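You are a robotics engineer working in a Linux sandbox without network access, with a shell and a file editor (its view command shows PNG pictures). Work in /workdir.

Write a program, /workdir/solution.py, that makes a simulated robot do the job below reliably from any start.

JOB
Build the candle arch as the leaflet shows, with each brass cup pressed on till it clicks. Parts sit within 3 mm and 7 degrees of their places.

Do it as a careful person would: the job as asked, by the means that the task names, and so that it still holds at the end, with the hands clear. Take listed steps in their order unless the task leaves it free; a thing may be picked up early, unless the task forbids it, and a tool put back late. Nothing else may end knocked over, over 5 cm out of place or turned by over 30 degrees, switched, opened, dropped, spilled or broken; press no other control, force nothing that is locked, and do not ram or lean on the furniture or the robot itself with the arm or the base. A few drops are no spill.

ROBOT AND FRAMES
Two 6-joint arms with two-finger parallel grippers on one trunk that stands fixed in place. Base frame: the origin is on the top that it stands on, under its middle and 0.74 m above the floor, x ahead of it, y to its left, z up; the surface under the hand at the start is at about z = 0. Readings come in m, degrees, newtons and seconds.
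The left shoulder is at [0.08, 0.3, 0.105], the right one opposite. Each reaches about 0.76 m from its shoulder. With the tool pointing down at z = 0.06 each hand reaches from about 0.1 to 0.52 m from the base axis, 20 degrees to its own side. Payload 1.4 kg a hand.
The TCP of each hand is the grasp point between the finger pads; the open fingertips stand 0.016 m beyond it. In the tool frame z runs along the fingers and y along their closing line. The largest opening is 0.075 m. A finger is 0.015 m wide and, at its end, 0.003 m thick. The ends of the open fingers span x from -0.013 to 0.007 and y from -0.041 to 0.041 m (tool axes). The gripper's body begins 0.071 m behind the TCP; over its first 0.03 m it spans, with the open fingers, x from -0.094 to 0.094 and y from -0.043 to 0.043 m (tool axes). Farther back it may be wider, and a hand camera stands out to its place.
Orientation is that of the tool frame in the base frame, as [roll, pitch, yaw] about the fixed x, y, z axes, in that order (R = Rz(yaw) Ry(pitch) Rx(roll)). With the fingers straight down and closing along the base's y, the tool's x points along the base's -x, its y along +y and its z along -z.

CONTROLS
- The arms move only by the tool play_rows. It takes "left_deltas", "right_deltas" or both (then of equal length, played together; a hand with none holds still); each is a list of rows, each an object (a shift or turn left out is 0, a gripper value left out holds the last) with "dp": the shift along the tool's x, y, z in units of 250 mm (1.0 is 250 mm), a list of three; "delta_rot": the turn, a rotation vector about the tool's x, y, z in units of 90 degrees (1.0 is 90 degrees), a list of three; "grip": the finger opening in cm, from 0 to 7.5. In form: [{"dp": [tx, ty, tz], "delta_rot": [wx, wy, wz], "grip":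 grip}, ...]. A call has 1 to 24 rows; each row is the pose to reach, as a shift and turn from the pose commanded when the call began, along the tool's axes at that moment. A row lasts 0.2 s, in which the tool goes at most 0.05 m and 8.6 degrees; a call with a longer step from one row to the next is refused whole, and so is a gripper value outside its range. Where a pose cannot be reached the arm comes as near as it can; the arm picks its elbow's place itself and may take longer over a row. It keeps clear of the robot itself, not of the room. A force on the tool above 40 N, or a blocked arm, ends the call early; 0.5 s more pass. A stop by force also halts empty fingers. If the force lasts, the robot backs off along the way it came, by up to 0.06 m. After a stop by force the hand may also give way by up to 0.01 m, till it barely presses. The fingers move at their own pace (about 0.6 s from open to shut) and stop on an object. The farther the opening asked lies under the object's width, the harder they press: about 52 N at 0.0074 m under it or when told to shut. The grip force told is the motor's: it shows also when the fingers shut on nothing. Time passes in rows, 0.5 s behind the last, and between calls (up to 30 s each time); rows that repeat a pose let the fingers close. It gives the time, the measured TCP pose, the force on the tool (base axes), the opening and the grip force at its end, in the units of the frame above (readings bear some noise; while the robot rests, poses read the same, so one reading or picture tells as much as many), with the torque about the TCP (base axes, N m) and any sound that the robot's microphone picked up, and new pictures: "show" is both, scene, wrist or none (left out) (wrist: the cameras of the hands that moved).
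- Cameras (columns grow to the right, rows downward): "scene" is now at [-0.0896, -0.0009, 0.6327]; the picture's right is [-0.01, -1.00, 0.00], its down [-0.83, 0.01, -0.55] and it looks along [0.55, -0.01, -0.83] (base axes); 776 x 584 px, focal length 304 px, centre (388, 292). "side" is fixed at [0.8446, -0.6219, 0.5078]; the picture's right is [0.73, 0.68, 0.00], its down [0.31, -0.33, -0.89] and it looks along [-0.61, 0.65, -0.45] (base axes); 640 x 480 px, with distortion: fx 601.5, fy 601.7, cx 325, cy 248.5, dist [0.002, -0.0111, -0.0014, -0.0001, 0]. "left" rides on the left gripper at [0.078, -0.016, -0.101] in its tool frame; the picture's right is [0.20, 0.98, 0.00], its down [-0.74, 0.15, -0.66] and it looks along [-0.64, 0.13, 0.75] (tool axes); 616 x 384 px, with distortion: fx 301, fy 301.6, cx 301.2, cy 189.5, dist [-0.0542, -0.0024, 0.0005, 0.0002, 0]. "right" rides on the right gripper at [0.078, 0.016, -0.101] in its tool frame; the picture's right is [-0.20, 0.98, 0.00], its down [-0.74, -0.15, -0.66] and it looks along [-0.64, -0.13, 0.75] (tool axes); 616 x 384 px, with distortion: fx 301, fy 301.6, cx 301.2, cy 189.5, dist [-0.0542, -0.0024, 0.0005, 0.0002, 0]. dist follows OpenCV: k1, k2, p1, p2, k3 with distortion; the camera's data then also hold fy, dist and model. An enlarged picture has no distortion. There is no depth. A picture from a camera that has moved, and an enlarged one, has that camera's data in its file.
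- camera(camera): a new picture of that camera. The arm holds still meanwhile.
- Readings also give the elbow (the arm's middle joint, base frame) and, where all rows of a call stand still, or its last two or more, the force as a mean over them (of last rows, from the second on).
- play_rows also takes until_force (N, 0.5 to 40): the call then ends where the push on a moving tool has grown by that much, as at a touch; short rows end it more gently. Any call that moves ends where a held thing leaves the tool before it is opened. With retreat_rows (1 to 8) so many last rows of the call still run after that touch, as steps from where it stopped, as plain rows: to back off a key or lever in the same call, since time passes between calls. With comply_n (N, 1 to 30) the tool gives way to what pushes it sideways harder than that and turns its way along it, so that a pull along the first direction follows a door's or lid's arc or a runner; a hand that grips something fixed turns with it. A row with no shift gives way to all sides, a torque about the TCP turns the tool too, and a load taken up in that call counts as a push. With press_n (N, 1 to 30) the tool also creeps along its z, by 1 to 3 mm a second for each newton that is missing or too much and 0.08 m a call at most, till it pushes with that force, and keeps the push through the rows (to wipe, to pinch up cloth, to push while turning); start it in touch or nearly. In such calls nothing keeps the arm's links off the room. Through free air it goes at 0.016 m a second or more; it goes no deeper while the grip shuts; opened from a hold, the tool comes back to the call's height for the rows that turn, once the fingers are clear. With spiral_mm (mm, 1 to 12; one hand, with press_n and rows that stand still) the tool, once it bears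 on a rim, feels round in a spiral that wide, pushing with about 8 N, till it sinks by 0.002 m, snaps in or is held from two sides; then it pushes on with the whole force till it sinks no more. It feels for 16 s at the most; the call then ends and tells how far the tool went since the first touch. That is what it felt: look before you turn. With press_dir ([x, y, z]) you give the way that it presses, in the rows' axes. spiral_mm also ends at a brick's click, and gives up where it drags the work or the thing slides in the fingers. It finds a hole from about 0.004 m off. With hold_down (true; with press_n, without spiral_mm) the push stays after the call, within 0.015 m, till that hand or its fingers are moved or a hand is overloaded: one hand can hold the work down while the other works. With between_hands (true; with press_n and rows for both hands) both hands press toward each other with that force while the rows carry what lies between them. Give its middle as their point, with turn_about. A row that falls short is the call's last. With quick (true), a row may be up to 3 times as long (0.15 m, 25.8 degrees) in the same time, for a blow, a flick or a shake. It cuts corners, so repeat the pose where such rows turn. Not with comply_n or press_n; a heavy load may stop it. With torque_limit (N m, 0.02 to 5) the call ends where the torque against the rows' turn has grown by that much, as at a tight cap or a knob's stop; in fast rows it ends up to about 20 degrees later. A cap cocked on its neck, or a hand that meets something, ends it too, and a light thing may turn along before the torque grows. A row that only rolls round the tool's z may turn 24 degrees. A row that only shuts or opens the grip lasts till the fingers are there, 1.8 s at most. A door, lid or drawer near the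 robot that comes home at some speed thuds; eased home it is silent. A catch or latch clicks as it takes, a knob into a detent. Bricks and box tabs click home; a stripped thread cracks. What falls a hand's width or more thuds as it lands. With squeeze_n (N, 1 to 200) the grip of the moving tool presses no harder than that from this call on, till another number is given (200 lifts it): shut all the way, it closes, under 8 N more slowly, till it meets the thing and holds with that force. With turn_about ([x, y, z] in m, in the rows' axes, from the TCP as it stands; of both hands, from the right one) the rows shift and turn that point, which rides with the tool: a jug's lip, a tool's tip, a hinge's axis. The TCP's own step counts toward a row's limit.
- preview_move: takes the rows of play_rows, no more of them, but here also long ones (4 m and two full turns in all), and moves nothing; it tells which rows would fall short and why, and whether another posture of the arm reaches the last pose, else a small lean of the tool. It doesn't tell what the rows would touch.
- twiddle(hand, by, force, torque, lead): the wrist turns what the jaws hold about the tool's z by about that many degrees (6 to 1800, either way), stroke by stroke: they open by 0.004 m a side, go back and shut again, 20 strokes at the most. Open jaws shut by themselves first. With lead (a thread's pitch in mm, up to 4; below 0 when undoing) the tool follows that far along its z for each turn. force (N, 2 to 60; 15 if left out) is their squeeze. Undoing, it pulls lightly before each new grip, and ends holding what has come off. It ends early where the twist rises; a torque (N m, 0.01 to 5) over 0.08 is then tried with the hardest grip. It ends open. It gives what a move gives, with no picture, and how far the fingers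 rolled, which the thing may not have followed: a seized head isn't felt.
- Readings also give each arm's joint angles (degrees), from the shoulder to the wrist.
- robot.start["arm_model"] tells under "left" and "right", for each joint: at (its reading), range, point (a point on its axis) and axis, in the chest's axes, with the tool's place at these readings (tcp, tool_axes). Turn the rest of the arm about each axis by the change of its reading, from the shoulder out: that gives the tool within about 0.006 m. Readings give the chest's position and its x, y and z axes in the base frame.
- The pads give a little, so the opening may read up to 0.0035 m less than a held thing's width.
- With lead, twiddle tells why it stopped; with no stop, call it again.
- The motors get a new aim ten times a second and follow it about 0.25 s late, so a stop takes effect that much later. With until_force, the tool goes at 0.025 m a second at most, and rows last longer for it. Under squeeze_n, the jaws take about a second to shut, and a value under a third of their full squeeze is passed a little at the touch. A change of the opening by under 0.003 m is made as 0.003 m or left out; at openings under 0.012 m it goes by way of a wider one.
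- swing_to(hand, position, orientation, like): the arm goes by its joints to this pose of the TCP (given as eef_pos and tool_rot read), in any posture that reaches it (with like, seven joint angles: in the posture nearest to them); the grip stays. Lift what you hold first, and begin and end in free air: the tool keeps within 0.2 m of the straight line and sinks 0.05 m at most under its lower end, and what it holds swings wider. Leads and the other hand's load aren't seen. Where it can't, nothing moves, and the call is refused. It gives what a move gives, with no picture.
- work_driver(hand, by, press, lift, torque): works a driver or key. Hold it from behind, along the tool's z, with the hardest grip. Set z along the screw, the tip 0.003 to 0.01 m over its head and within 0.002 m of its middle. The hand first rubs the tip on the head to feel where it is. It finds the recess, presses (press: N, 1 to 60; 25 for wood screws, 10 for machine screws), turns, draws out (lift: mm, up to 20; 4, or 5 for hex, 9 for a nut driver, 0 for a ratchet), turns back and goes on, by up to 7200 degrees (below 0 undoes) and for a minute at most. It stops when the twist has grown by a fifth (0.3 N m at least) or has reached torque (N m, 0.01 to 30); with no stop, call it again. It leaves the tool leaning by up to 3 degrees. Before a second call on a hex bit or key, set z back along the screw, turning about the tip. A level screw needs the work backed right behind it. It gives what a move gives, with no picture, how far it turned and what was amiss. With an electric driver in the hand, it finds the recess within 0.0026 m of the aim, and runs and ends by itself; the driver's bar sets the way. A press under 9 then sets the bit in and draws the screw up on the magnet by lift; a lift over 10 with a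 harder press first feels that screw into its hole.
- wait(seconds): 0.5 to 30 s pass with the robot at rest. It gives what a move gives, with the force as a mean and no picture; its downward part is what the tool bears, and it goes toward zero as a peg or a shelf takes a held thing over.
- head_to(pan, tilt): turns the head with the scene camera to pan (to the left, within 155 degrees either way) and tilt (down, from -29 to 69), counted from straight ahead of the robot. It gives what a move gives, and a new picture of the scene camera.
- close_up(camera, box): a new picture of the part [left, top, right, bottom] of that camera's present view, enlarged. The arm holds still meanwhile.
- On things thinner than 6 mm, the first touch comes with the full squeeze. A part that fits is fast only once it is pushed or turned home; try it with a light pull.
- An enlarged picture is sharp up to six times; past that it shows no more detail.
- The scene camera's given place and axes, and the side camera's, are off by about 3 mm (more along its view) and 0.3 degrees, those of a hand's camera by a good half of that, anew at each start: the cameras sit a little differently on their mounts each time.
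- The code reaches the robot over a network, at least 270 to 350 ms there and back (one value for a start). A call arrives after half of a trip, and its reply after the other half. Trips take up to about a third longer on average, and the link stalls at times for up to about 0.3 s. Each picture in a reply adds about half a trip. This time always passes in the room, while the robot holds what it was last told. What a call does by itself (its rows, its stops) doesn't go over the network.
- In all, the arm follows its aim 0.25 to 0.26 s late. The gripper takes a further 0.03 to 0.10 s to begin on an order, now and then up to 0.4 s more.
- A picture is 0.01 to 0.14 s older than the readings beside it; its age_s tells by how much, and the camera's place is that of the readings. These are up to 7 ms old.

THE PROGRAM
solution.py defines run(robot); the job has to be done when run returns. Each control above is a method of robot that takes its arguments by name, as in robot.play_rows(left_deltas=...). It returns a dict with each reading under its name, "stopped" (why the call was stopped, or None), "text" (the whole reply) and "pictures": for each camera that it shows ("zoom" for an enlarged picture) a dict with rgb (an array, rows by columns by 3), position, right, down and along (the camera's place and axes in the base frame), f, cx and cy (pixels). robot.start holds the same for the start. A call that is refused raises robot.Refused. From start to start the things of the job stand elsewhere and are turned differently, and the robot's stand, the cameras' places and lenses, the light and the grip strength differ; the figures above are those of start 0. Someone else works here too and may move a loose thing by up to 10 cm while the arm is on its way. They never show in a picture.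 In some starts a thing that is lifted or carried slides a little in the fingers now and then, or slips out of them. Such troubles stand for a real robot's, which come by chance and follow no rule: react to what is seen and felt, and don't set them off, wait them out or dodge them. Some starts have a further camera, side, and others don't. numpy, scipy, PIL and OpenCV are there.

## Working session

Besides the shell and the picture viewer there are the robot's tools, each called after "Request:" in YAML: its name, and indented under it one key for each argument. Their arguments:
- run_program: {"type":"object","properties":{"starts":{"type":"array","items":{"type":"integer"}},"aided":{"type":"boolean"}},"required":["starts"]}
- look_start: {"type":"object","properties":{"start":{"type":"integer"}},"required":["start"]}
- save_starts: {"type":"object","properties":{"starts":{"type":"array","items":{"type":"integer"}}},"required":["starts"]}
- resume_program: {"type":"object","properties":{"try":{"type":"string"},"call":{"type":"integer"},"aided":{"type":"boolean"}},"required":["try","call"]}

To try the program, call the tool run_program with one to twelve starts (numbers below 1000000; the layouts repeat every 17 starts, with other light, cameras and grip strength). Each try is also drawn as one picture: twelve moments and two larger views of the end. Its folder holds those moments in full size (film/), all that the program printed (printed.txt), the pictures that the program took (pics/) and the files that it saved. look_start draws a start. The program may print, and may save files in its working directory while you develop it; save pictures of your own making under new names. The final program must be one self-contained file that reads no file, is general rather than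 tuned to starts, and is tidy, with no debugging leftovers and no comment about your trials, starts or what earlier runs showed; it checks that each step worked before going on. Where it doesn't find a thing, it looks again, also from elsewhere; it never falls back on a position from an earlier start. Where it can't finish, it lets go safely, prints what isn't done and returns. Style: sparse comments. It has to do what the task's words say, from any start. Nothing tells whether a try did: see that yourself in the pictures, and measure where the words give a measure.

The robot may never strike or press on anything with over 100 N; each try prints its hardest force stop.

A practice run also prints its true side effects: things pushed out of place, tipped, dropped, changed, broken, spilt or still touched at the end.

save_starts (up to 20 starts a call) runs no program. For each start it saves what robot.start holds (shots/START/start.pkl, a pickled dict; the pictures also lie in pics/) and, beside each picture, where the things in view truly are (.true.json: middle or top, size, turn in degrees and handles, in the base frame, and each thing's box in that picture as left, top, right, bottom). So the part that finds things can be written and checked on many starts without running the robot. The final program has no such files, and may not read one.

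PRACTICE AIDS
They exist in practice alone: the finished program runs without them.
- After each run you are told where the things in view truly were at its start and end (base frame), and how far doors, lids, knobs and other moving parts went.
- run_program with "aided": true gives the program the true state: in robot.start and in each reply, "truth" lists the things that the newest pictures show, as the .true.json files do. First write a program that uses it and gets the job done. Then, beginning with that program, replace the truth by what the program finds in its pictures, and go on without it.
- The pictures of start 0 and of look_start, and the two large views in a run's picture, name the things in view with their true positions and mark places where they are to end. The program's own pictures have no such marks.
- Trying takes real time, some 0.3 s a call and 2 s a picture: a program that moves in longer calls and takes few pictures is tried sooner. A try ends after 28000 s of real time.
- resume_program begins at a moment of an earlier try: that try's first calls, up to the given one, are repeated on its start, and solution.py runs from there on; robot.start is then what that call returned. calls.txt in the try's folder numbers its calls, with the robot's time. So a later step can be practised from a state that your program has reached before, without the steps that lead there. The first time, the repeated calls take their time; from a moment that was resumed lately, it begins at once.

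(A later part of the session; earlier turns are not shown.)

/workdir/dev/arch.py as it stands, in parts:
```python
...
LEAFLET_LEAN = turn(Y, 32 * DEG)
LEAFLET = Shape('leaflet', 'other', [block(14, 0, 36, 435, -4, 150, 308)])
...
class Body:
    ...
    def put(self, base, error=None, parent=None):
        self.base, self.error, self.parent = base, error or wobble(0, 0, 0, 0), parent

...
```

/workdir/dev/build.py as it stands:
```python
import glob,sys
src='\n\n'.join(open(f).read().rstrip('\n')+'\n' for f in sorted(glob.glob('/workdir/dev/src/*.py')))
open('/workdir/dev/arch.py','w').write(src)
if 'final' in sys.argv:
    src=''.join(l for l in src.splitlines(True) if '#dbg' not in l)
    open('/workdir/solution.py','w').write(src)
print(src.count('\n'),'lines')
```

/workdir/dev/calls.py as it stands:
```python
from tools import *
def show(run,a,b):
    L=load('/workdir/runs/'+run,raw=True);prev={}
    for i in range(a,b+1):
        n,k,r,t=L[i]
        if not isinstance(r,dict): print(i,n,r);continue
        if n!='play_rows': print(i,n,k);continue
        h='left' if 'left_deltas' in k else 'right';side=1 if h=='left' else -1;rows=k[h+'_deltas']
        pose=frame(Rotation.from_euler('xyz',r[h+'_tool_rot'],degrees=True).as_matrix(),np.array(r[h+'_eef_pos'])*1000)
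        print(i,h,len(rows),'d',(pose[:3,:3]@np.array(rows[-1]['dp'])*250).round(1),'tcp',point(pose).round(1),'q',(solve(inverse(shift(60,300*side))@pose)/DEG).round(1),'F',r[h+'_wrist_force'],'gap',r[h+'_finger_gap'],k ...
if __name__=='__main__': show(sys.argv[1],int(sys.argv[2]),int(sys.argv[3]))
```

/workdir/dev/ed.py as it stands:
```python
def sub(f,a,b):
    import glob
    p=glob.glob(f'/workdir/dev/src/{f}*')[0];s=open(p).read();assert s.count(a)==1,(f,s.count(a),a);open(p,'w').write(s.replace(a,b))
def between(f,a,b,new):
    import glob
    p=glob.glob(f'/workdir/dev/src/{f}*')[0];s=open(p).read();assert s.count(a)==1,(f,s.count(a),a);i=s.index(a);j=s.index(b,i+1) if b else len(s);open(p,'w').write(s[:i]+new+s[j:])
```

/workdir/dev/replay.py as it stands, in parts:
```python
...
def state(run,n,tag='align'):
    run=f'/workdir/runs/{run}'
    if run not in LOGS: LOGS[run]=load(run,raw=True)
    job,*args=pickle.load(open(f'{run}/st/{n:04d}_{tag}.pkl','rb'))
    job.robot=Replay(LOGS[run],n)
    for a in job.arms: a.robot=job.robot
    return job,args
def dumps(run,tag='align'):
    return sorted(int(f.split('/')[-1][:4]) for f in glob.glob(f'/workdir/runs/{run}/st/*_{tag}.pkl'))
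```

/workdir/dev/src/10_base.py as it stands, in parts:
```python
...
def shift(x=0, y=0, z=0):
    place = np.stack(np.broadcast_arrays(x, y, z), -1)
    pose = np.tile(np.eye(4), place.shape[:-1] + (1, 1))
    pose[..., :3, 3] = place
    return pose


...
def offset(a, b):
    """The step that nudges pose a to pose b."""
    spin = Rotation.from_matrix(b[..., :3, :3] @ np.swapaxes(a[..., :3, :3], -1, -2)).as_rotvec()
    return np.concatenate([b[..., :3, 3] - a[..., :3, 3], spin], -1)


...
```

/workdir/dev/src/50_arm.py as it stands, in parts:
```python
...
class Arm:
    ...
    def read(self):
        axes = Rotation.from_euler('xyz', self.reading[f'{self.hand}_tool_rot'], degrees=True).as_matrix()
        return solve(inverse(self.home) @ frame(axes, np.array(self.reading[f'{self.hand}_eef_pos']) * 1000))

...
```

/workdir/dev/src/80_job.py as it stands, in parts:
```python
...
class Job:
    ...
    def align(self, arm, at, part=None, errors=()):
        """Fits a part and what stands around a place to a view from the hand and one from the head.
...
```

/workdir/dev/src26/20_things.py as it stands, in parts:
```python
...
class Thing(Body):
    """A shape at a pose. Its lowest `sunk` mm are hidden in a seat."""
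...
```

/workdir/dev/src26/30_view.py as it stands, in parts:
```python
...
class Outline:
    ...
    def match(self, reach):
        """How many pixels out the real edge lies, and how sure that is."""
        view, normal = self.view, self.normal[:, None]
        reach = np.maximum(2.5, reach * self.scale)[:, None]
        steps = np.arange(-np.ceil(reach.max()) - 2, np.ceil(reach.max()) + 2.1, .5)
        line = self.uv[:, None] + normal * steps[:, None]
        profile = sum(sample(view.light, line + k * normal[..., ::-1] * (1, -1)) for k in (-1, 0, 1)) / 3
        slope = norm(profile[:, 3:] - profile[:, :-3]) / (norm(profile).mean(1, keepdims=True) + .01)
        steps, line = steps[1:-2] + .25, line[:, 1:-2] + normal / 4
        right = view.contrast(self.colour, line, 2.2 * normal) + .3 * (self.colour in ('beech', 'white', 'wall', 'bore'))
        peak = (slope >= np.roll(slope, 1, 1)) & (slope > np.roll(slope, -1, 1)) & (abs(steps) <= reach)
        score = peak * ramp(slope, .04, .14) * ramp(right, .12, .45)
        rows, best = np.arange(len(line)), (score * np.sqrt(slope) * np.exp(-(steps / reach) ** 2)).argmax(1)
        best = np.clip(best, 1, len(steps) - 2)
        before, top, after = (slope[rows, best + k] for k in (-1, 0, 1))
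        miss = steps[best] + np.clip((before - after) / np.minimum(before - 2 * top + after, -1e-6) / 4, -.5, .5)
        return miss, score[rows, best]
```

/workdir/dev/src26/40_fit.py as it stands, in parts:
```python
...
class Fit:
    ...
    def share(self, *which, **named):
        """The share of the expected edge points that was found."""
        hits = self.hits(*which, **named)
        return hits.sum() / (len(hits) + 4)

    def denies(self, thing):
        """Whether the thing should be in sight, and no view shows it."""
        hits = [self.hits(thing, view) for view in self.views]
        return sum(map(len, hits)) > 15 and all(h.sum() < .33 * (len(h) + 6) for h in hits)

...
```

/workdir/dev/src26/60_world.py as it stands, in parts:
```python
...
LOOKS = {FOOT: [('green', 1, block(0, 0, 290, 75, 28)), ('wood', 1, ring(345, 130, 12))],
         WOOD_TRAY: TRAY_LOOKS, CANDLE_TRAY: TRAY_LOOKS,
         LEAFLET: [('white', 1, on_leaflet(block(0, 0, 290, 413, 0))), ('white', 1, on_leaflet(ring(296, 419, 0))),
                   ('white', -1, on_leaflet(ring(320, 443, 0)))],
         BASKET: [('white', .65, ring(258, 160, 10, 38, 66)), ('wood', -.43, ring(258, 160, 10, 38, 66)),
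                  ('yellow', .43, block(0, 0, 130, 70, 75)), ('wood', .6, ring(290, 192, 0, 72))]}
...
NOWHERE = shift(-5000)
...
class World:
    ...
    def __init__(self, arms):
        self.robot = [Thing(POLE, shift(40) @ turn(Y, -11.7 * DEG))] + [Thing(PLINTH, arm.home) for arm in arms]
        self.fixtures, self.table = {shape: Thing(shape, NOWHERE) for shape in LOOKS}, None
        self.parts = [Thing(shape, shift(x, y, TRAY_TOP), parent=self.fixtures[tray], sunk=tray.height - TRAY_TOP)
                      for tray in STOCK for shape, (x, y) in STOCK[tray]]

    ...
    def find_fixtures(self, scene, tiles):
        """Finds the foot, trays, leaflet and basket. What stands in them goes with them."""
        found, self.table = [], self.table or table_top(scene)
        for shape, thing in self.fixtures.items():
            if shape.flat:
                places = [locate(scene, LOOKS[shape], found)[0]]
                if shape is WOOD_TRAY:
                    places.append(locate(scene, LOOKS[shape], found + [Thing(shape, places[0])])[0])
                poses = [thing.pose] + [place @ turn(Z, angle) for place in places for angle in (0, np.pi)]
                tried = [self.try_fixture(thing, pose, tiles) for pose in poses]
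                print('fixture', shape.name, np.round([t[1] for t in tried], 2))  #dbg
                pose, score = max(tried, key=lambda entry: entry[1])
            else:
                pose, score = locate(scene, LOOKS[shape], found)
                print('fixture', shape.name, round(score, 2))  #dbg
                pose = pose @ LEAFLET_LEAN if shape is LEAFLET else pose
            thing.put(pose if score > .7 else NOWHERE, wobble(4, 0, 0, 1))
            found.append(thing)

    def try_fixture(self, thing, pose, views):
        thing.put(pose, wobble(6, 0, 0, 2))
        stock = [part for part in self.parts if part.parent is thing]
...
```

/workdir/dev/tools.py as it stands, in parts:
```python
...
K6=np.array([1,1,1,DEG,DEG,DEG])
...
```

```bash
cd /workdir && for f in runs/04[0-2]_*/dbg.txt runs/03[2-6]_*/dbg.txt; do s=${f%/dbg.txt}; s=${s##*start}; echo "$s L$((s%17)) $(grep 'fixture basket' $f | awk '{print $4}' | sort -n | sed -n '1p;$p' | tr '\n' ' ') leaflet $(grep 'fixture leaflet' $f | awk '{print $4}' | sort -n | sed -n '1p;$p'| tr '\n' ' ')"; done
```

```text
275 L3 0.94 0.94  leaflet 1.54 1.54 
277 L5 0.93 0.93  leaflet 1.57 1.57 
278 L6 0.98 0.98  leaflet 1.57 1.57 
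279 L7 1.01 1.01  leaflet 1.56 1.56 
283 L11 1.01 1.01  leaflet 1.51 1.51 
286 L14 0.95 0.95  leaflet 1.59 1.59 
275 L3 0.94 0.98  leaflet 1.52 1.55 
277 L5 0.79 0.96  leaflet 1.58 1.62 
278 L6 0.79 0.98  leaflet 1.56 1.57 
279 L7 1.0 1.02  leaflet 1.53 1.56 
283 L11 0.98 1.0  leaflet 1.52 1.53 
286 L14 0.95 0.99  leaflet 1.59 1.62 
290 L1 0.94 0.95  leaflet 1.52 1.55 
291 L2 0.92 0.96  leaflet 1.5 1.56 
298 L9 0.96 0.98  leaflet 1.6 1.61 
299 L10 0.96 0.97  leaflet 1.52 1.55 
302 L13 0.96 0.99  leaflet 1.51 1.56 
305 L16 1.0 1.01  leaflet 1.45 1.5 
187 L0 0.98 1.27  leaflet 1.46 1.56 
188 L1 1.13 1.14  leaflet 1.44 1.47 
193 L6 0.96 0.98  leaflet 1.55 1.62 
196 L9 1.29 1.3  leaflet 1.47 1.56 
197 L10 1.24 1.26  leaflet 1.51 1.52 
203 L16 1.28 1.29  leaflet 1.43 1.48 
207 L3 1.2 1.21  leaflet 1.53 1.55 
209 L5 1.28 1.3  leaflet 1.47 1.53 
218 L14 1.23 1.24  leaflet 1.57 1.58 
219 L15 0.86 0.88  leaflet 1.59 1.59 
226 L5 1.2 1.21  leaflet 1.48 1.54 
236 L15 0.67 0.68  leaflet 1.6 1.6 
221 L0 1.25 1.27  leaflet 1.49 1.59 
222 L1 1.21 1.22  leaflet 1.61 1.63 
227 L6 0.77 0.8  leaflet 1.54 1.6 
231 L10 1.25 1.26  leaflet 1.52 1.56 
237 L16 1.25 1.27  leaflet 1.49 1.51 
247 L9 1.29 1.3  leaflet 1.48 1.59 
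```

```bash
cd /workdir/dev && export OMP_NUM_THREADS=1 OPENBLAS_NUM_THREADS=1 && cat > t_f.py <<'E'
from replay import *
A.print=lambda *a:None
for run,n in (('043_start298',89),('043_start298',145),('043_start298',162),('043_start298',37),('043_start298',116)):
    n=min(dumps(run),key=lambda m:abs(m-n));job,args=state(run,n);arm,at,part,errs=args
    p0=part.pose;fit=job.align(*args)
    print(n,[round(fit.share(part,v),2) for v in fit.views],fit.denies(part),(offset(p0,part.pose)/K6).round(1))
# an absent star: shift the model well off the real one
for run,n,d in (('043_start298',116,(0,60,0)),('043_start298',116,(-45,-45,0)),('043_start298',37,(50,0,0)),('043_start298',37,(-30,60,0)),('043_start298',136,(-70,-150,60)),('043_start298',162,(-60,-60,50))):
    n=min(dumps(run),key=lambda m:abs(m-n));job,args=state(run,n);arm,at,part,errs=args
    part.put(shift(*d)@part.pose);fit=job.align(*args)
    print('absent',n,[round(fit.share(part,v),2) for v in fit.views],fit.denies(part))
E
python3 t_f.py; python3 - <<'E'
from ed import *
sub('30',"('beech', 'white', 'wall', 'bore'))","('beech', 'white', 'yellow', 'wall', 'bore'))")
sub('60','''                pose = pose @ LEAFLET_LEAN if shape is LEAFLET else pose
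''','''                pose = pose @ LEAFLET_LEAN if shape is LEAFLET else pose
                # A poorer match than before comes from an arm in the way.
                if score < .93 * self.matches.get(shape, 0):
                    pose, score = thing.pose, self.matches[shape]
                self.matches[shape] = score
''')
sub('60','''        self.fixtures, self.table = {shape: Thing(shape, NOWHERE) for shape in LOOKS}, None
''','''        self.fixtures, self.matches, self.table = {shape: Thing(shape, NOWHERE) for shape in LOOKS}, {}, None
''')
E
python3 build.py; python3 t_f.py; sed -n 200,290p src/60_world.py
```

```text
89 [np.float64(0.32), np.float64(0.0)] True [-213.4  277.3   12.1  -70.9  -66.2   69. ]
145 [np.float64(0.29), np.float64(0.0)] True [-211.   407.3   12.5   66.8  -72.2  -73.6]
162 [np.float64(0.29), np.float64(0.13)] True [-0.7 -0.8  3.  -2.2  2.6 -2.8]
37 [np.float64(0.69), np.float64(0.67)] False [-0.4  0.1  0.7  1.3 -0.5  0.1]
116 [np.float64(0.55), np.float64(0.82)] False [-1.1 -0.8 -0.2 -0.  -0.2  0.1]
absent 116 [np.float64(0.02), np.float64(0.0)] True
absent 116 [np.float64(0.0), np.float64(0.0)] True
absent 37 [np.float64(0.0), np.float64(0.0)] True
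absent 37 [np.float64(0.0), np.float64(0.0)] True
absent 136 [np.float64(0.0), np.float64(0.0)] False
absent 162 [np.float64(0.13), np.float64(0.0)] True
1791 lines
89 [np.float64(0.72), np.float64(0.0)] False [-212.6  277.1   12.   -71.1  -66.6   69.1]
145 [np.float64(0.71), np.float64(0.0)] False [-211.4  407.3   12.5   66.4  -71.9  -74. ]
162 [np.float64(0.76), np.float64(0.18)] False [-0.5 -0.9  3.2 -1.5  2.9 -3. ]
37 [np.float64(0.72), np.float64(0.83)] False [-0.4  0.1  0.7  1.3 -0.3  0.2]
116 [np.float64(0.63), np.float64(0.86)] False [-1.  -0.9 -0.2 -0.1 -0.2  0. ]
absent 116 [np.float64(0.11), np.float64(0.14)] True
absent 116 [np.float64(0.01), np.float64(0.11)] True
absent 37 [np.float64(0.14), np.float64(0.05)] True
absent 37 [np.float64(0.06), np.float64(0.02)] True
absent 136 [np.float64(0.0), np.float64(0.0)] False
absent 162 [np.float64(0.27), np.float64(0.27)] True
                best = SPOTS[weights.argmax()]
                blob = SPOTS[(weights > .4 * weights.max()) & (norm(SPOTS - best) < 50)]
                images = {view: images[view] for view in closest(views, best)}
                guesses = [guess for shape in shapes for guess in self.guesses(images, shape, blob)]
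                support, share, part = self.best_guess(list(images), guesses)
                covered = weigh(images, carry(part.pose, part.shape.skin[part.shape.skin[:, 2] > part.sunk])).mean() / len(images)
                print('   filled', round(covered, 2), len(images), best)  #dbg
                # Brass in the shade shows little colour, so many edges of its own will do as well.
                outlined = support > 55 and share > .5 and clearance(np.r_[part.middle, 0][None], self.parts) > 9
                if share > .45 and covered > (-.2 if outlined else .15):
                    self.parts.append(part)
                else:
                    untried, refusals = untried * (norm((SPOTS - best)[:, :2]) > 40), refusals + 1
                if covered > -.5 and (share < .55 or lean(part.pose) > .15):
                    doubtful.append(part.middle)
        return doubtful

    def guesses(self, images, shape, blob):
        """Poses in which a shape best fills a blob of colour: one for each way to rest, and some leaning."""
        for low, high in [(rest, rest) for rest in shape.rests] + [(.2, .8), (.6, 1.9)]:
            def poses(where):
                x, y, yaw, tilt, spin, lift = where.T
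                where = np.c_[x, y, yaw, np.clip(tilt, low, high), np.round(spin / np.pi * 2) * np.pi / 2]
                return raised(self.resting(shape, where), np.clip(lift, -6, 8) * (high > low))
            seeds = RANDOM.uniform((-15, -15, 0, low, 0, -4), (15, 15, 2 * np.pi, high, 1, 5), (700, 6))
            seeds[:, :2] += blob[RANDOM.choice(len(blob), 700), :2]
            where, value = climb(lambda where: coverage(images, shape, poses(where)), seeds, (5, 5, .4, .25, .2, 3), 7, 150, .7)
            yield value, shape, poses(where[None])[0], low == high

    def best_guess(self, views, guesses):
        """Fits the better guesses to the edges, both ways round, and jogs them while none fits well."""
        tried, best = [], max(guess[0] for guess in guesses)

        def attempt(shape, pose, stable):
            part = Thing(shape, pose, wobble(3, .7, 1, 6) if stable else wobble(4, 3, 10, 10))
            self.sink(part)
            fit = Fit(views, [part], [part.error], self.things).refine(5, 3, 2, 1.2, 1)
            share = fit.share() * .75 + fit.share(colour='beech' if shape.colour == 'red' else None) * .25
            points = carry(part.pose, shape.points)
            buried = max(0, (self.floor(points) - points[:, 2]).max() - part.sunk - 1.5)
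            tried.append(((fit.hits() - .3).sum() * (1 if stable else .85) / (1 + (buried / 3) ** 2), share, part))
            tried.sort(key=lambda entry: -entry[0])
            print('    fit', shape.name, part.middle.round(1), round(lean(part.pose) / DEG), round(heading(part.pose, Z) / DEG), round(fit.share(), 2), round(share, 2), round(buried, 1))  #dbg

        def both_ways(shape, pose, stable):
            attempt(shape, pose, stable)
            if lean(pose) > .3 and shape in REVERSED:
                attempt(shape, pose @ REVERSED[shape], stable)
        for value, *guess in sorted(guesses, key=lambda guess: -guess[0]):
            if not tried or value > best * (.7 if tried[0][1] > .65 else .25):
                both_ways(*guess)
        for _ in range(20):
            if not .25 < tried[0][1] < .58:
                break
            part = tried[RANDOM.integers(min(4, len(tried)))][2]
            middle = shift(z=part.shape.height / 2)
            jog = RANDOM.normal(size=6) * np.repeat([2, 8 / part.shape.size], 3)
            attempt(part.shape, nudged(part.pose @ middle, jog) @ inverse(middle), False)
        if lean(tried[0][2].pose) > .3:
            both_ways(tried[0][2].shape, tried[0][2].pose, False)
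        print('   BEST', tried[0][2].shape.name, tried[0][2].middle.round(1), round(lean(tried[0][2].pose) / DEG), [(round(t[1], 2), round(t[0], 1), round(lean(t[2].pose) / DEG)) for t in tried[:4]], len(tried))  #dbg
        return tried[0]


def closest(views, at, count=6):
    """The views that show a place largest and from well above."""
    showing = [view for view in views if view.shows(view.project([at]), 10)[0]] or views
    return sorted(showing, key=lambda view: norm(point(view.pose) - at) ** 2 / (view.pose[2, 3] - at[2]) / view.f)[:count]


def calibrate(arm, views, marks, others):
    """Finds how the arm's readings are off, from its views of known things."""
    seen = []
    for view in views:
        posture = view.parent
        posture.zero = Unknown(*np.array([1, 1, 1, 3, 2, 4]) * DEG)
        fit = Fit([view], marks, [posture.zero], others).search(14, 7, 3)
        if fit.refine(5, 3, 2, 1.2).share() > .45:
            spread = fit.doubt(view) + np.diag([1, 1, 1, 2e-5, 2e-5, 2e-5])
            seen.append((view, view.pose, np.linalg.inv(np.linalg.cholesky(spread))))
        posture.zero = arm.zero
    fit, misses = Fit([], [], [arm.zero, arm.stand.error, arm.mount]), np.zeros(len(seen))
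    for _ in range(8 if seen else 0):
        weights = [white / (1 + miss / 4) for (_, _, white), miss in zip(seen, misses)]
        slope = np.vstack([weight @ fit.basis(view) for (view, _, _), weight in zip(seen, weights)])
        miss = np.hstack([weight @ offset(view.pose, pose) for (view, pose, _), weight in zip(seen, weights)])
        fit.step(np.linalg.solve(slope.T @ slope + np.eye(len(fit.free)), slope.T @ miss - fit.value()))
        misses = [norm(white @ offset(view.pose, pose)) for view, pose, white in seen]
    print('calibrate', arm.hand, len(views), np.round(misses, 1), (arm.zero.value / DEG).round(1), arm.stand.error.value[:3].round(1))  #dbg
    return [view for (view, _, _), miss in zip(seen, misses) if miss < 7]
```

```bash
cd /workdir && ls runs/043_start298/st | grep review | head; sed -n 230,238p runs/043_start298/calls.txt; sed -i "s,/workdir/runs/042_start298/st/0125_review.pkl,/workdir/runs/043_start298/st/0110_review.pkl,; s/    s=job.seats;job.steps=.*/    job.world.matches={}/" dev/res.py; cat dev/res.py
```

```text
0001_review.pkl
0029_review.pkl
0108_review.pkl
0166_review.pkl
0191_review.pkl
0216_review.pkl
0241_review.pkl
0266_review.pkl
0291_review.pkl
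0316_review.pkl
230 552.8 s play_rows
231 554.5 s play_rows
232 554.9 s camera
233 555.5 s close_up
234 562.0 s play_rows
235 563.5 s play_rows
236 564.9 s head_to
237 565.7 s close_up
238 566.3 s close_up
import sys,traceback,pickle
sys.path.insert(0,'/workdir/dev')
import arch as A,rec2,tools
def run(robot,path='/workdir/runs/043_start298/st/0110_review.pkl'):
    dev=rec2.start(robot)
    job=pickle.load(open(path,'rb'))[0];job.robot=dev
    for a in job.arms: a.robot=dev;a.reading=robot.start
    job.world.matches={}
    try:
        job.build();job.finish();A.print('Not done:' if job.left_to_do() else 'The candle arch is built.',job.left_to_do())
    except Exception:
        t=traceback.format_exc();open('crash.txt','w').write(t);print('CRASH',dev.n,*[l for l in t.splitlines() if '^^' not in l][-3:],sep='\n')
```

```bash
cd /workdir && sed -i "s,0110_review,0108_review," dev/res.py && cat solution.py
```

```text
import sys
sys.path.insert(0,'/workdir/dev')
from res import run
```

Request:
resume_program:
  try: "043_start298"
  call: 233
  aided: true

```text
start 298: the program ran to its end; ended at 806 s after 96 calls; force stops 0; side effects: none; picture: runs/044_start298/film.png
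truly, at the start (base frame, m): candle arch foot middle [0.288, 0.092, 0.014], turned -95.0 degrees; short column middle [0.347, 0.509, 0.035], turned -5.0 degrees; medium column middle [0.261, 0.482, 0.047], turned -47.0 degrees; tall column middle [0.29, 0.395, 0.06], turned -90.0 degrees; medium column middle [0.406, 0.478, 0.039], turned 100.0 degrees; short column middle [0.323, 0.282, 0.035], turned -171.0 degrees; wooden heart middle [0.222, 0.475, 0.034], turned -90.0 degrees; wooden star middle [0.222, 0.395, 0.039], turned -90.0 degrees; wooden heart middle [0.222, 0.315, 0.034], turned -90.0 degrees; arch candle middle [0.36, -0.139, 0.052], turned -90.0 degrees; arch candle middle [0.36, -0.187, 0.052], turned -90.0 degrees; arch candle middle [0.36, -0.235, 0.052], turned -90.0 degrees; arch candle middle [0.36, -0.283, 0.052], turned -90.0 degrees; arch candle middle [0.36, -0.331, 0.052], turned -90.0 degrees; brass candle cup middle [0.233, -0.103, 0.017], turned -19.0 degrees; brass candle cup middle [0.171, -0.216, 0.016], turned -96.0 degrees
truly, at the end (base frame, m): candle arch foot middle [0.288, 0.092, 0.014], turned -95.0 degrees; short column middle [0.347, 0.508, 0.035], turned -5.0 degrees; medium column middle [0.261, 0.481, 0.047], turned -47.0 degrees; tall column middle [0.29, 0.394, 0.06], turned -90.0 degrees; medium column middle [0.406, 0.478, 0.039], turned 100.0 degrees; short column middle [0.324, 0.281, 0.035], turned -171.0 degrees; wooden heart middle [0.222, 0.474, 0.034], turned -90.0 degrees; wooden star middle [0.545, -0.241, 0.006], turned -179.0 degrees; wooden heart middle [0.269, 0.184, 0.04], turned -95.0 degrees; arch candle middle [0.36, -0.139, 0.052], turned -90.0 degrees; arch candle middle [0.36, -0.187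, 0.052], turned -90.0 degrees; arch candle middle [0.36, -0.235, 0.052], turned -90.0 degrees; arch candle middle [0.36, -0.283, 0.052], turned -90.0 degrees; arch candle middle [0.36, -0.331, 0.052], turned -90.0 degrees; brass candle cup middle [0.233, -0.103, 0.017], turned -19.0 degrees; brass candle cup middle [0.171, -0.216, 0.016], turned -96.0 degrees
c19 Trying again: the star left the fingers.
c37 Trying again: there is no way to bring a star to its place.
c45 Trying again: there is no way to bring a star to its place.
c50 Trying again: there is no way to bring a star to its place.
c55 Trying again: there is no way to bring a star to its place.
c60 Trying again: there is no way to bring a star to its place.
c65 Trying again: there is no way to bring a star to its place.
c70 Trying again: there is no way to bring a star to its place.
c75 Trying again: there is no way to bring a star to its place.
c80 Trying again: there is no way to bring a star to its place.
c85 Trying again: there is no way to bring a star to its place.
c90 Trying again: there is no way to bring a star to its place.
c95 Trying again: there is no way to bring a star to its place.
c96 Not done: ['placing a star', 'placing a heart', 'placing a short column', 'placing a short column', 'placing a medium column', 'placing a medium column', 'placing a tall column', 'placing a cup', 'placing a cup', 'placing a cup', 'placing a cup', 'placing a cup', 'placing a candle', 'placing a candle', 'placing a candle', 'placing a candle', 'placing a candle']
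```

```bash
cd /workdir && grep -v "review\|fixture\|    fit " runs/044_start298/dbg.txt | cut -c1-220 | head -30; sed -n 245,256p runs/044_start298/calls.txt;  cd dev; python3 calls.py 044_start298 9 20 2>&1 | cut -c1-260
```

```text
c8 search: missing [] looks at []
c8 plan star right 167 cost 97.8 relay
c12   near 0.74 [-1.  -0.6 -0.3 -0.1 -0.4  0.3] far 0.73 [-1.  -0.6 -0.5 -0.4 -0.9  0.4]
c12     [fit c12] true-est [-0.6  0.4 -0.2] tilt 90 est 91
c12 seize star [ 470.3 -197.3    6.2] moved [-0.7 -0.7 -0.1] share [0.62, 0.83] q [  5.  42. -25.  81.   3.  96.] open 6.0
c17   gap 44.5 miss [0.1 0.3 0.8] force [2.3 0.  2.7]
c19   !! None stopped in row 3 (right hand): the held thing left the tool; the commanded pose is now the measured one
c19 Trying again: the star left the fingers.
c28    BEST star [259.5  94.7  45. ] 0 [(0.11, -17.7, 0), (0.09, -20.0, 0)] 2
c28    BEST star [ 526.6 -220.3   29.9] 45 [(0.53, 52.0, 45), (0.5, 45.7, 45), (0.45, 33.6, 50), (0.53, 32.8, 49)] 25
c28    filled 0.46 3 [ 471. -228.   60.]
c28 search: missing [] looks at [[527.0, -220.0, 30.0]]
c33    BEST star [259.5  94.7  45. ] 0 [(0.11, -17.7, 0), (0.09, -20.0, 0)] 2
c33    BEST star [ 543.4 -240.7    6.2] 90 [(0.67, 106.7, 90), (0.66, 88.4, 90), (0.65, 87.0, 91), (0.35, 2.5, 47)] 4
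c33    filled 0.6 5 [ 506. -242.   40.]
c33 search: missing [] looks at [[543.0, -241.0, 6.0]]
c37    BEST star [259.5  94.7  45. ] 0 [(0.11, -17.7, 0), (0.09, -20.0, 0)] 2
c37    BEST star [ 543.1 -240.7    6.5] 90 [(0.6, 118.9, 90), (0.61, 106.5, 93), (0.61, 106.0, 93), (0.32, 0.9, 50)] 5
c37    filled 0.6 6 [ 520. -249.   22.]
c37 search: missing [] looks at []
c37 Trying again: there is no way to bring a star to its place.
c45 search: missing [] looks at []
c45 Trying again: there is no way to bring a star to its place.
c50 search: missing [] looks at []
c50 Trying again: there is no way to bring a star to its place.
c55 search: missing [] looks at []
c55 Trying again: there is no way to bring a star to its place.
c60 search: missing [] looks at []
c60 Trying again: there is no way to bring a star to its place.
c65 search: missing [] looks at []
245 587.7 s close_up
246 589.5 s play_rows
247 590.6 s play_rows
248 592.9 s play_rows
249 594.0 s play_rows
250 595.5 s play_rows
251 597.2 s play_rows
252 598.7 s play_rows
253 601.1 s wait
254 602.7 s play_rows
255 604.3 s play_rows
256 610.2 s play_rows
9 right 24 d [302.3 629.1 270.3] tcp [ 480.9 -278.2  155.2] q [ -4.   27.4 -25.5  80.9   2.6  90.4] F [0.4, 0.3, 0.1] gap 0.0514    []
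10 right 4 d [-32.2  63.5 -93.9] tcp [ 477.1 -215.    53.9] q [  4.6  41.7 -25.3  80.8   2.6  96.2] F [-3.0, 0.4, -1.2] gap 0.0514    []
11 camera {'camera': 'right'}
12 close_up {'camera': 'scene', 'box': [393, 187, 537, 295]}
13 right 1 d [0.9 2.  6.9] tcp [ 479.4 -212.5   59.8] q [  4.9  41.5 -26.4  81.4   2.7  96.5] F [2.5, 0.7, -0.2] gap 0.0514    []
14 right 1 d [-1.3 -1.8 -1.5] tcp [ 477.4 -213.8   58.5] q [  4.7  40.8 -24.9  80.5   2.6  96.5] F [2.0, 0.2, 0.7] gap 0.0514    []
15 right 7 d [ -3.    1.4 -35.5] tcp [ 473.8 -211.9   25.8] q [  5.1  40.5 -17.   72.6   2.6  96.5] F [1.1, 0.1, 0.0] gap 0.0514 16   []
16 right 1 d [-0.2 -0.3 -6.8] tcp [ 473.7 -212.5   19.6] q [  5.   41.3 -17.   72.3   2.7  96.5] F [-0.2, -0.4, 0.0] gap 0.0514    []
17 right 2 d [0. 0. 0.] tcp [ 474.6 -212.5   19.1] q [  4.9  41.5 -17.1  72.2   2.7  96.5] F [2.3, 0.0, 2.7] gap 0.0445    []
18 right 4 d [-0.2 -0.  41.7] tcp [ 473.9 -211.7   57.7] q [  5.1  40.4 -24.1  80.4   2.7  96.5] F [1.0, -0.1, -0.6] gap 0.0445    []
19 right 24 d [-61.1 -77.6 119.8] tcp [ 474.  -209.6  145.8] q [  5.3  28.3 -24.8  80.5   2.7  93.4] F [0.6, -0.5, 0.2] gap 0.0  stopped in row 3 (right hand): the held thing left the tool;  []
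20 wait {'seconds': 1.5}
```

```bash
cd /workdir && export OMP_NUM_THREADS=1 OPENBLAS_NUM_THREADS=1 && python3 dev/build.py final && cp solution.py dev/final_v3.py && sed -n 1,140p solution.py; grep -n "dbg\|print(\|open(\|import " solution.py; awk 'length>140' solution.py | wc -l; python3 - <<'E'
import ast,re,collections
s=open('/workdir/solution.py').read();t=ast.parse(s)
words=collections.Counter(re.findall(r'[A-Za-z_]\w*',s))
for n in ast.walk(t):
    if isinstance(n,(ast.FunctionDef,ast.ClassDef)) and words[n.name]<2: print('unused',n.name)
    if isinstance(n,ast.Name) and isinstance(n.ctx,ast.Store) and words[n.id]<2: print('unused',n.id)
    if isinstance(n,ast.Attribute) and isinstance(n.ctx,ast.Store) and words[n.attr]<2: print('unused attr',n.attr)
for f in ast.walk(t):
    if isinstance(f,ast.FunctionDef):
        st={n.id for n in ast.walk(f) if isinstance(n,ast.Name) and isinstance(n.ctx,ast.Store)};ld={n.id for n in ast.walk(f) if isinstance(n,ast.Name) and isinstance(n.ctx,ast.Load)}
        if st-ld-{'_'}: print(f.name,st-ld-{'_'})
E
```

```text
1767 lines
"""Builds the candle arch. Lengths are in mm, angles in radians, poses are 4x4 matrices."""
from contextlib import suppress

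import cv2
import numpy as np
from scipy.spatial.transform import Rotation

DEG = np.pi / 180
X, Y, Z = range(3)


class Trouble(Exception):
    """A step that did not work out."""


class NoWay(Trouble):
    """A step for which no plan was found."""


# ---------------------------------------------------------------- poses

def turn(axis, angle):
    angle = np.asarray(angle, float)
    pose = np.tile(np.eye(4), angle.shape + (1, 1))
    i, j = (axis + 1) % 3, (axis + 2) % 3
    pose[..., i, i] = pose[..., j, j] = np.cos(angle)
    pose[..., j, i] = np.sin(angle)
    pose[..., i, j] = -np.sin(angle)
    return pose


def shift(x=0, y=0, z=0):
    place = np.stack(np.broadcast_arrays(x, y, z), -1)
    pose = np.tile(np.eye(4), place.shape[:-1] + (1, 1))
    pose[..., :3, 3] = place
    return pose


def frame(axes, place):
    pose = shift(*place)
    u, _, v = np.linalg.svd(axes)
    pose[:3, :3] = u @ v
    return pose


def inverse(pose):
    return np.linalg.inv(pose)


def carry(pose, points):
    return np.asarray(points) @ np.swapaxes(pose[..., :3, :3], -1, -2) + pose[..., None, :3, 3]


def point(pose, x=0, y=0, z=0):
    return pose[..., :3, :] @ np.array([x, y, z, 1.])


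def nudged(pose, step):
    """The pose shifted by step[:3] and turned by step[3:] about its own origin, in outer axes."""
    pose = pose.copy()
    pose[:3, :3] = cv2.Rodrigues(np.array(step[3:], float))[0] @ pose[:3, :3]
    pose[:3, 3] += step[:3]
    return pose


def offset(a, b):
    """The step that nudges pose a to pose b."""
    spin = Rotation.from_matrix(b[..., :3, :3] @ np.swapaxes(a[..., :3, :3], -1, -2)).as_rotvec()
    return np.concatenate([b[..., :3, 3] - a[..., :3, 3], spin], -1)


def norm(v):
    return np.linalg.norm(v, axis=-1)


def unit(v):
    return v / (norm(v)[..., None] + 1e-12)


def grid(*axes):
    return [a.ravel() for a in np.meshgrid(*axes, indexing='ij')]


def heading(pose, axis=X):
    return np.arctan2(pose[..., 1, axis], pose[..., 0, axis])


def lean(pose):
    return np.arccos(np.clip(pose[..., 2, 2], -1, 1))


def raised(pose, height):
    return shift(z=height) @ pose


# ---------------------------------------------------------------- kinematics, in the frame of an arm's base

JOINT_AXES = (Z, Y, Y, Y, Z, X)
LINKS = ((0, 0, 0), (20, 0, 104.9), (0, 0, 264), (245, 0, 60), (74, 0, 0), (0, 0, 0))
FLANGE = shift(166.3, 0, -44) @ turn(Y, 90 * DEG)
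LIMITS = np.array([[-147, -87, -68, -88, -88, -118], [147, 117, 83, 88, 88, 118]]) * DEG
DOWN = turn(Y, np.pi)


def chain(q):
    """Frames of the six joints and of the tool."""
    frames, pose = [], np.eye(4)
    for j, link in enumerate(LINKS):
        pose = pose @ shift(*link) @ turn(JOINT_AXES[j], q[..., j])
        frames.append(pose)
    return frames + [pose @ FLANGE]


def outreach(q):
    """How far the wrist stands out from the first axis."""
    pitches = np.cumsum(q[..., 1:4], -1)
    links = np.array(LINKS[2:5])
    return LINKS[1][0] + (links[:, 0] * np.cos(pitches) + links[:, 2] * np.sin(pitches)).sum(-1)


def solve(tool):
    """Joint angles for tool poses; nan where the wrist is out of reach."""
    wrist = tool @ inverse(FLANGE)
    x, y, z = np.moveaxis(wrist[..., :3, 3], -1, 0)
    yaw = np.arctan2(y, x)
    w = turn(Z, -yaw) @ wrist
    pitch = np.arctan2(-w[..., 2, 0], w[..., 0, 0])
    out = np.hypot(x, y) - LINKS[1][0] - LINKS[4][0] * np.cos(pitch)
    up = z - LINKS[1][2] + LINKS[4][0] * np.sin(pitch)
    upper, fore, span = LINKS[2][2], np.hypot(LINKS[3][0], LINKS[3][2]), np.hypot(out, up)
    with np.errstate(invalid='ignore'):
        shoulder = np.arctan2(out, up) - np.arccos((upper ** 2 + span ** 2 - fore ** 2) / (2 * upper * span))
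        elbow = np.arccos((span ** 2 - upper ** 2 - fore ** 2) / (2 * upper * fore))
    elbow = elbow - np.arctan2(LINKS[3][0], LINKS[3][2])
    return np.stack([yaw, shoulder, elbow, pitch - shoulder - elbow, np.arcsin(np.clip(w[..., 1, 0], -1, 1)),
                     np.arctan2(-w[..., 1, 2], w[..., 1, 1])], -1)


def jacobian(frames, at):
    """How a point on the tool moves with each joint."""
2:from contextlib import suppress
4:import cv2
5:import numpy as np
6:from scipy.spatial.transform import Rotation
1740:                print(f'Trying again: {trouble}.')
1767:    print('Not done: ' + ', '.join(job.left_to_do()) if job.left_to_do() else 'The candle arch is built.')
0
unused ground
```

```bash
cd /workdir/dev && export OMP_NUM_THREADS=1 OPENBLAS_NUM_THREADS=1 && grep -ln "\.ground(" *.py | head; python3 - <<'E'
from ed import *
between('30','''
    def ground(self, uv, z=0):''','''

class Drawing''','')
E
python3 build.py; python3 build.py final; cd ..; cp solution.py dev/final_v3.py; grep -n "def shows" -A8 solution.py; python3 -c "import solution; print(solution.run)"; grep -n "#" solution.py | grep -v -- "-----"
```

```text
v2.py
1786 lines
1762 lines
396:    def shows(self, uv, margin=2):
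397-        return ((uv >= margin) & (uv <= self.size - 1 - margin)).all(-1)
398-
399-
400-class Drawing:
401-    """The things as a view should show them, painted piece by piece from far to near."""
402-
403-    def __init__(self, view, things):
404-        eye, back = view.pose[:3, 3], inverse(view.pose)
<function run at 0x7f29e25585e0>
564:            # The shiny lip of a bore tells only roughly where it lies.
797:            # A stop by force halts the fingers too.
878:    # Beyond the table, the floor looks white.
978:                # A poorer match than before comes from an arm in the way.
1017:                # Brass in the shade shows little colour, so many edges of its own will do as well.
```

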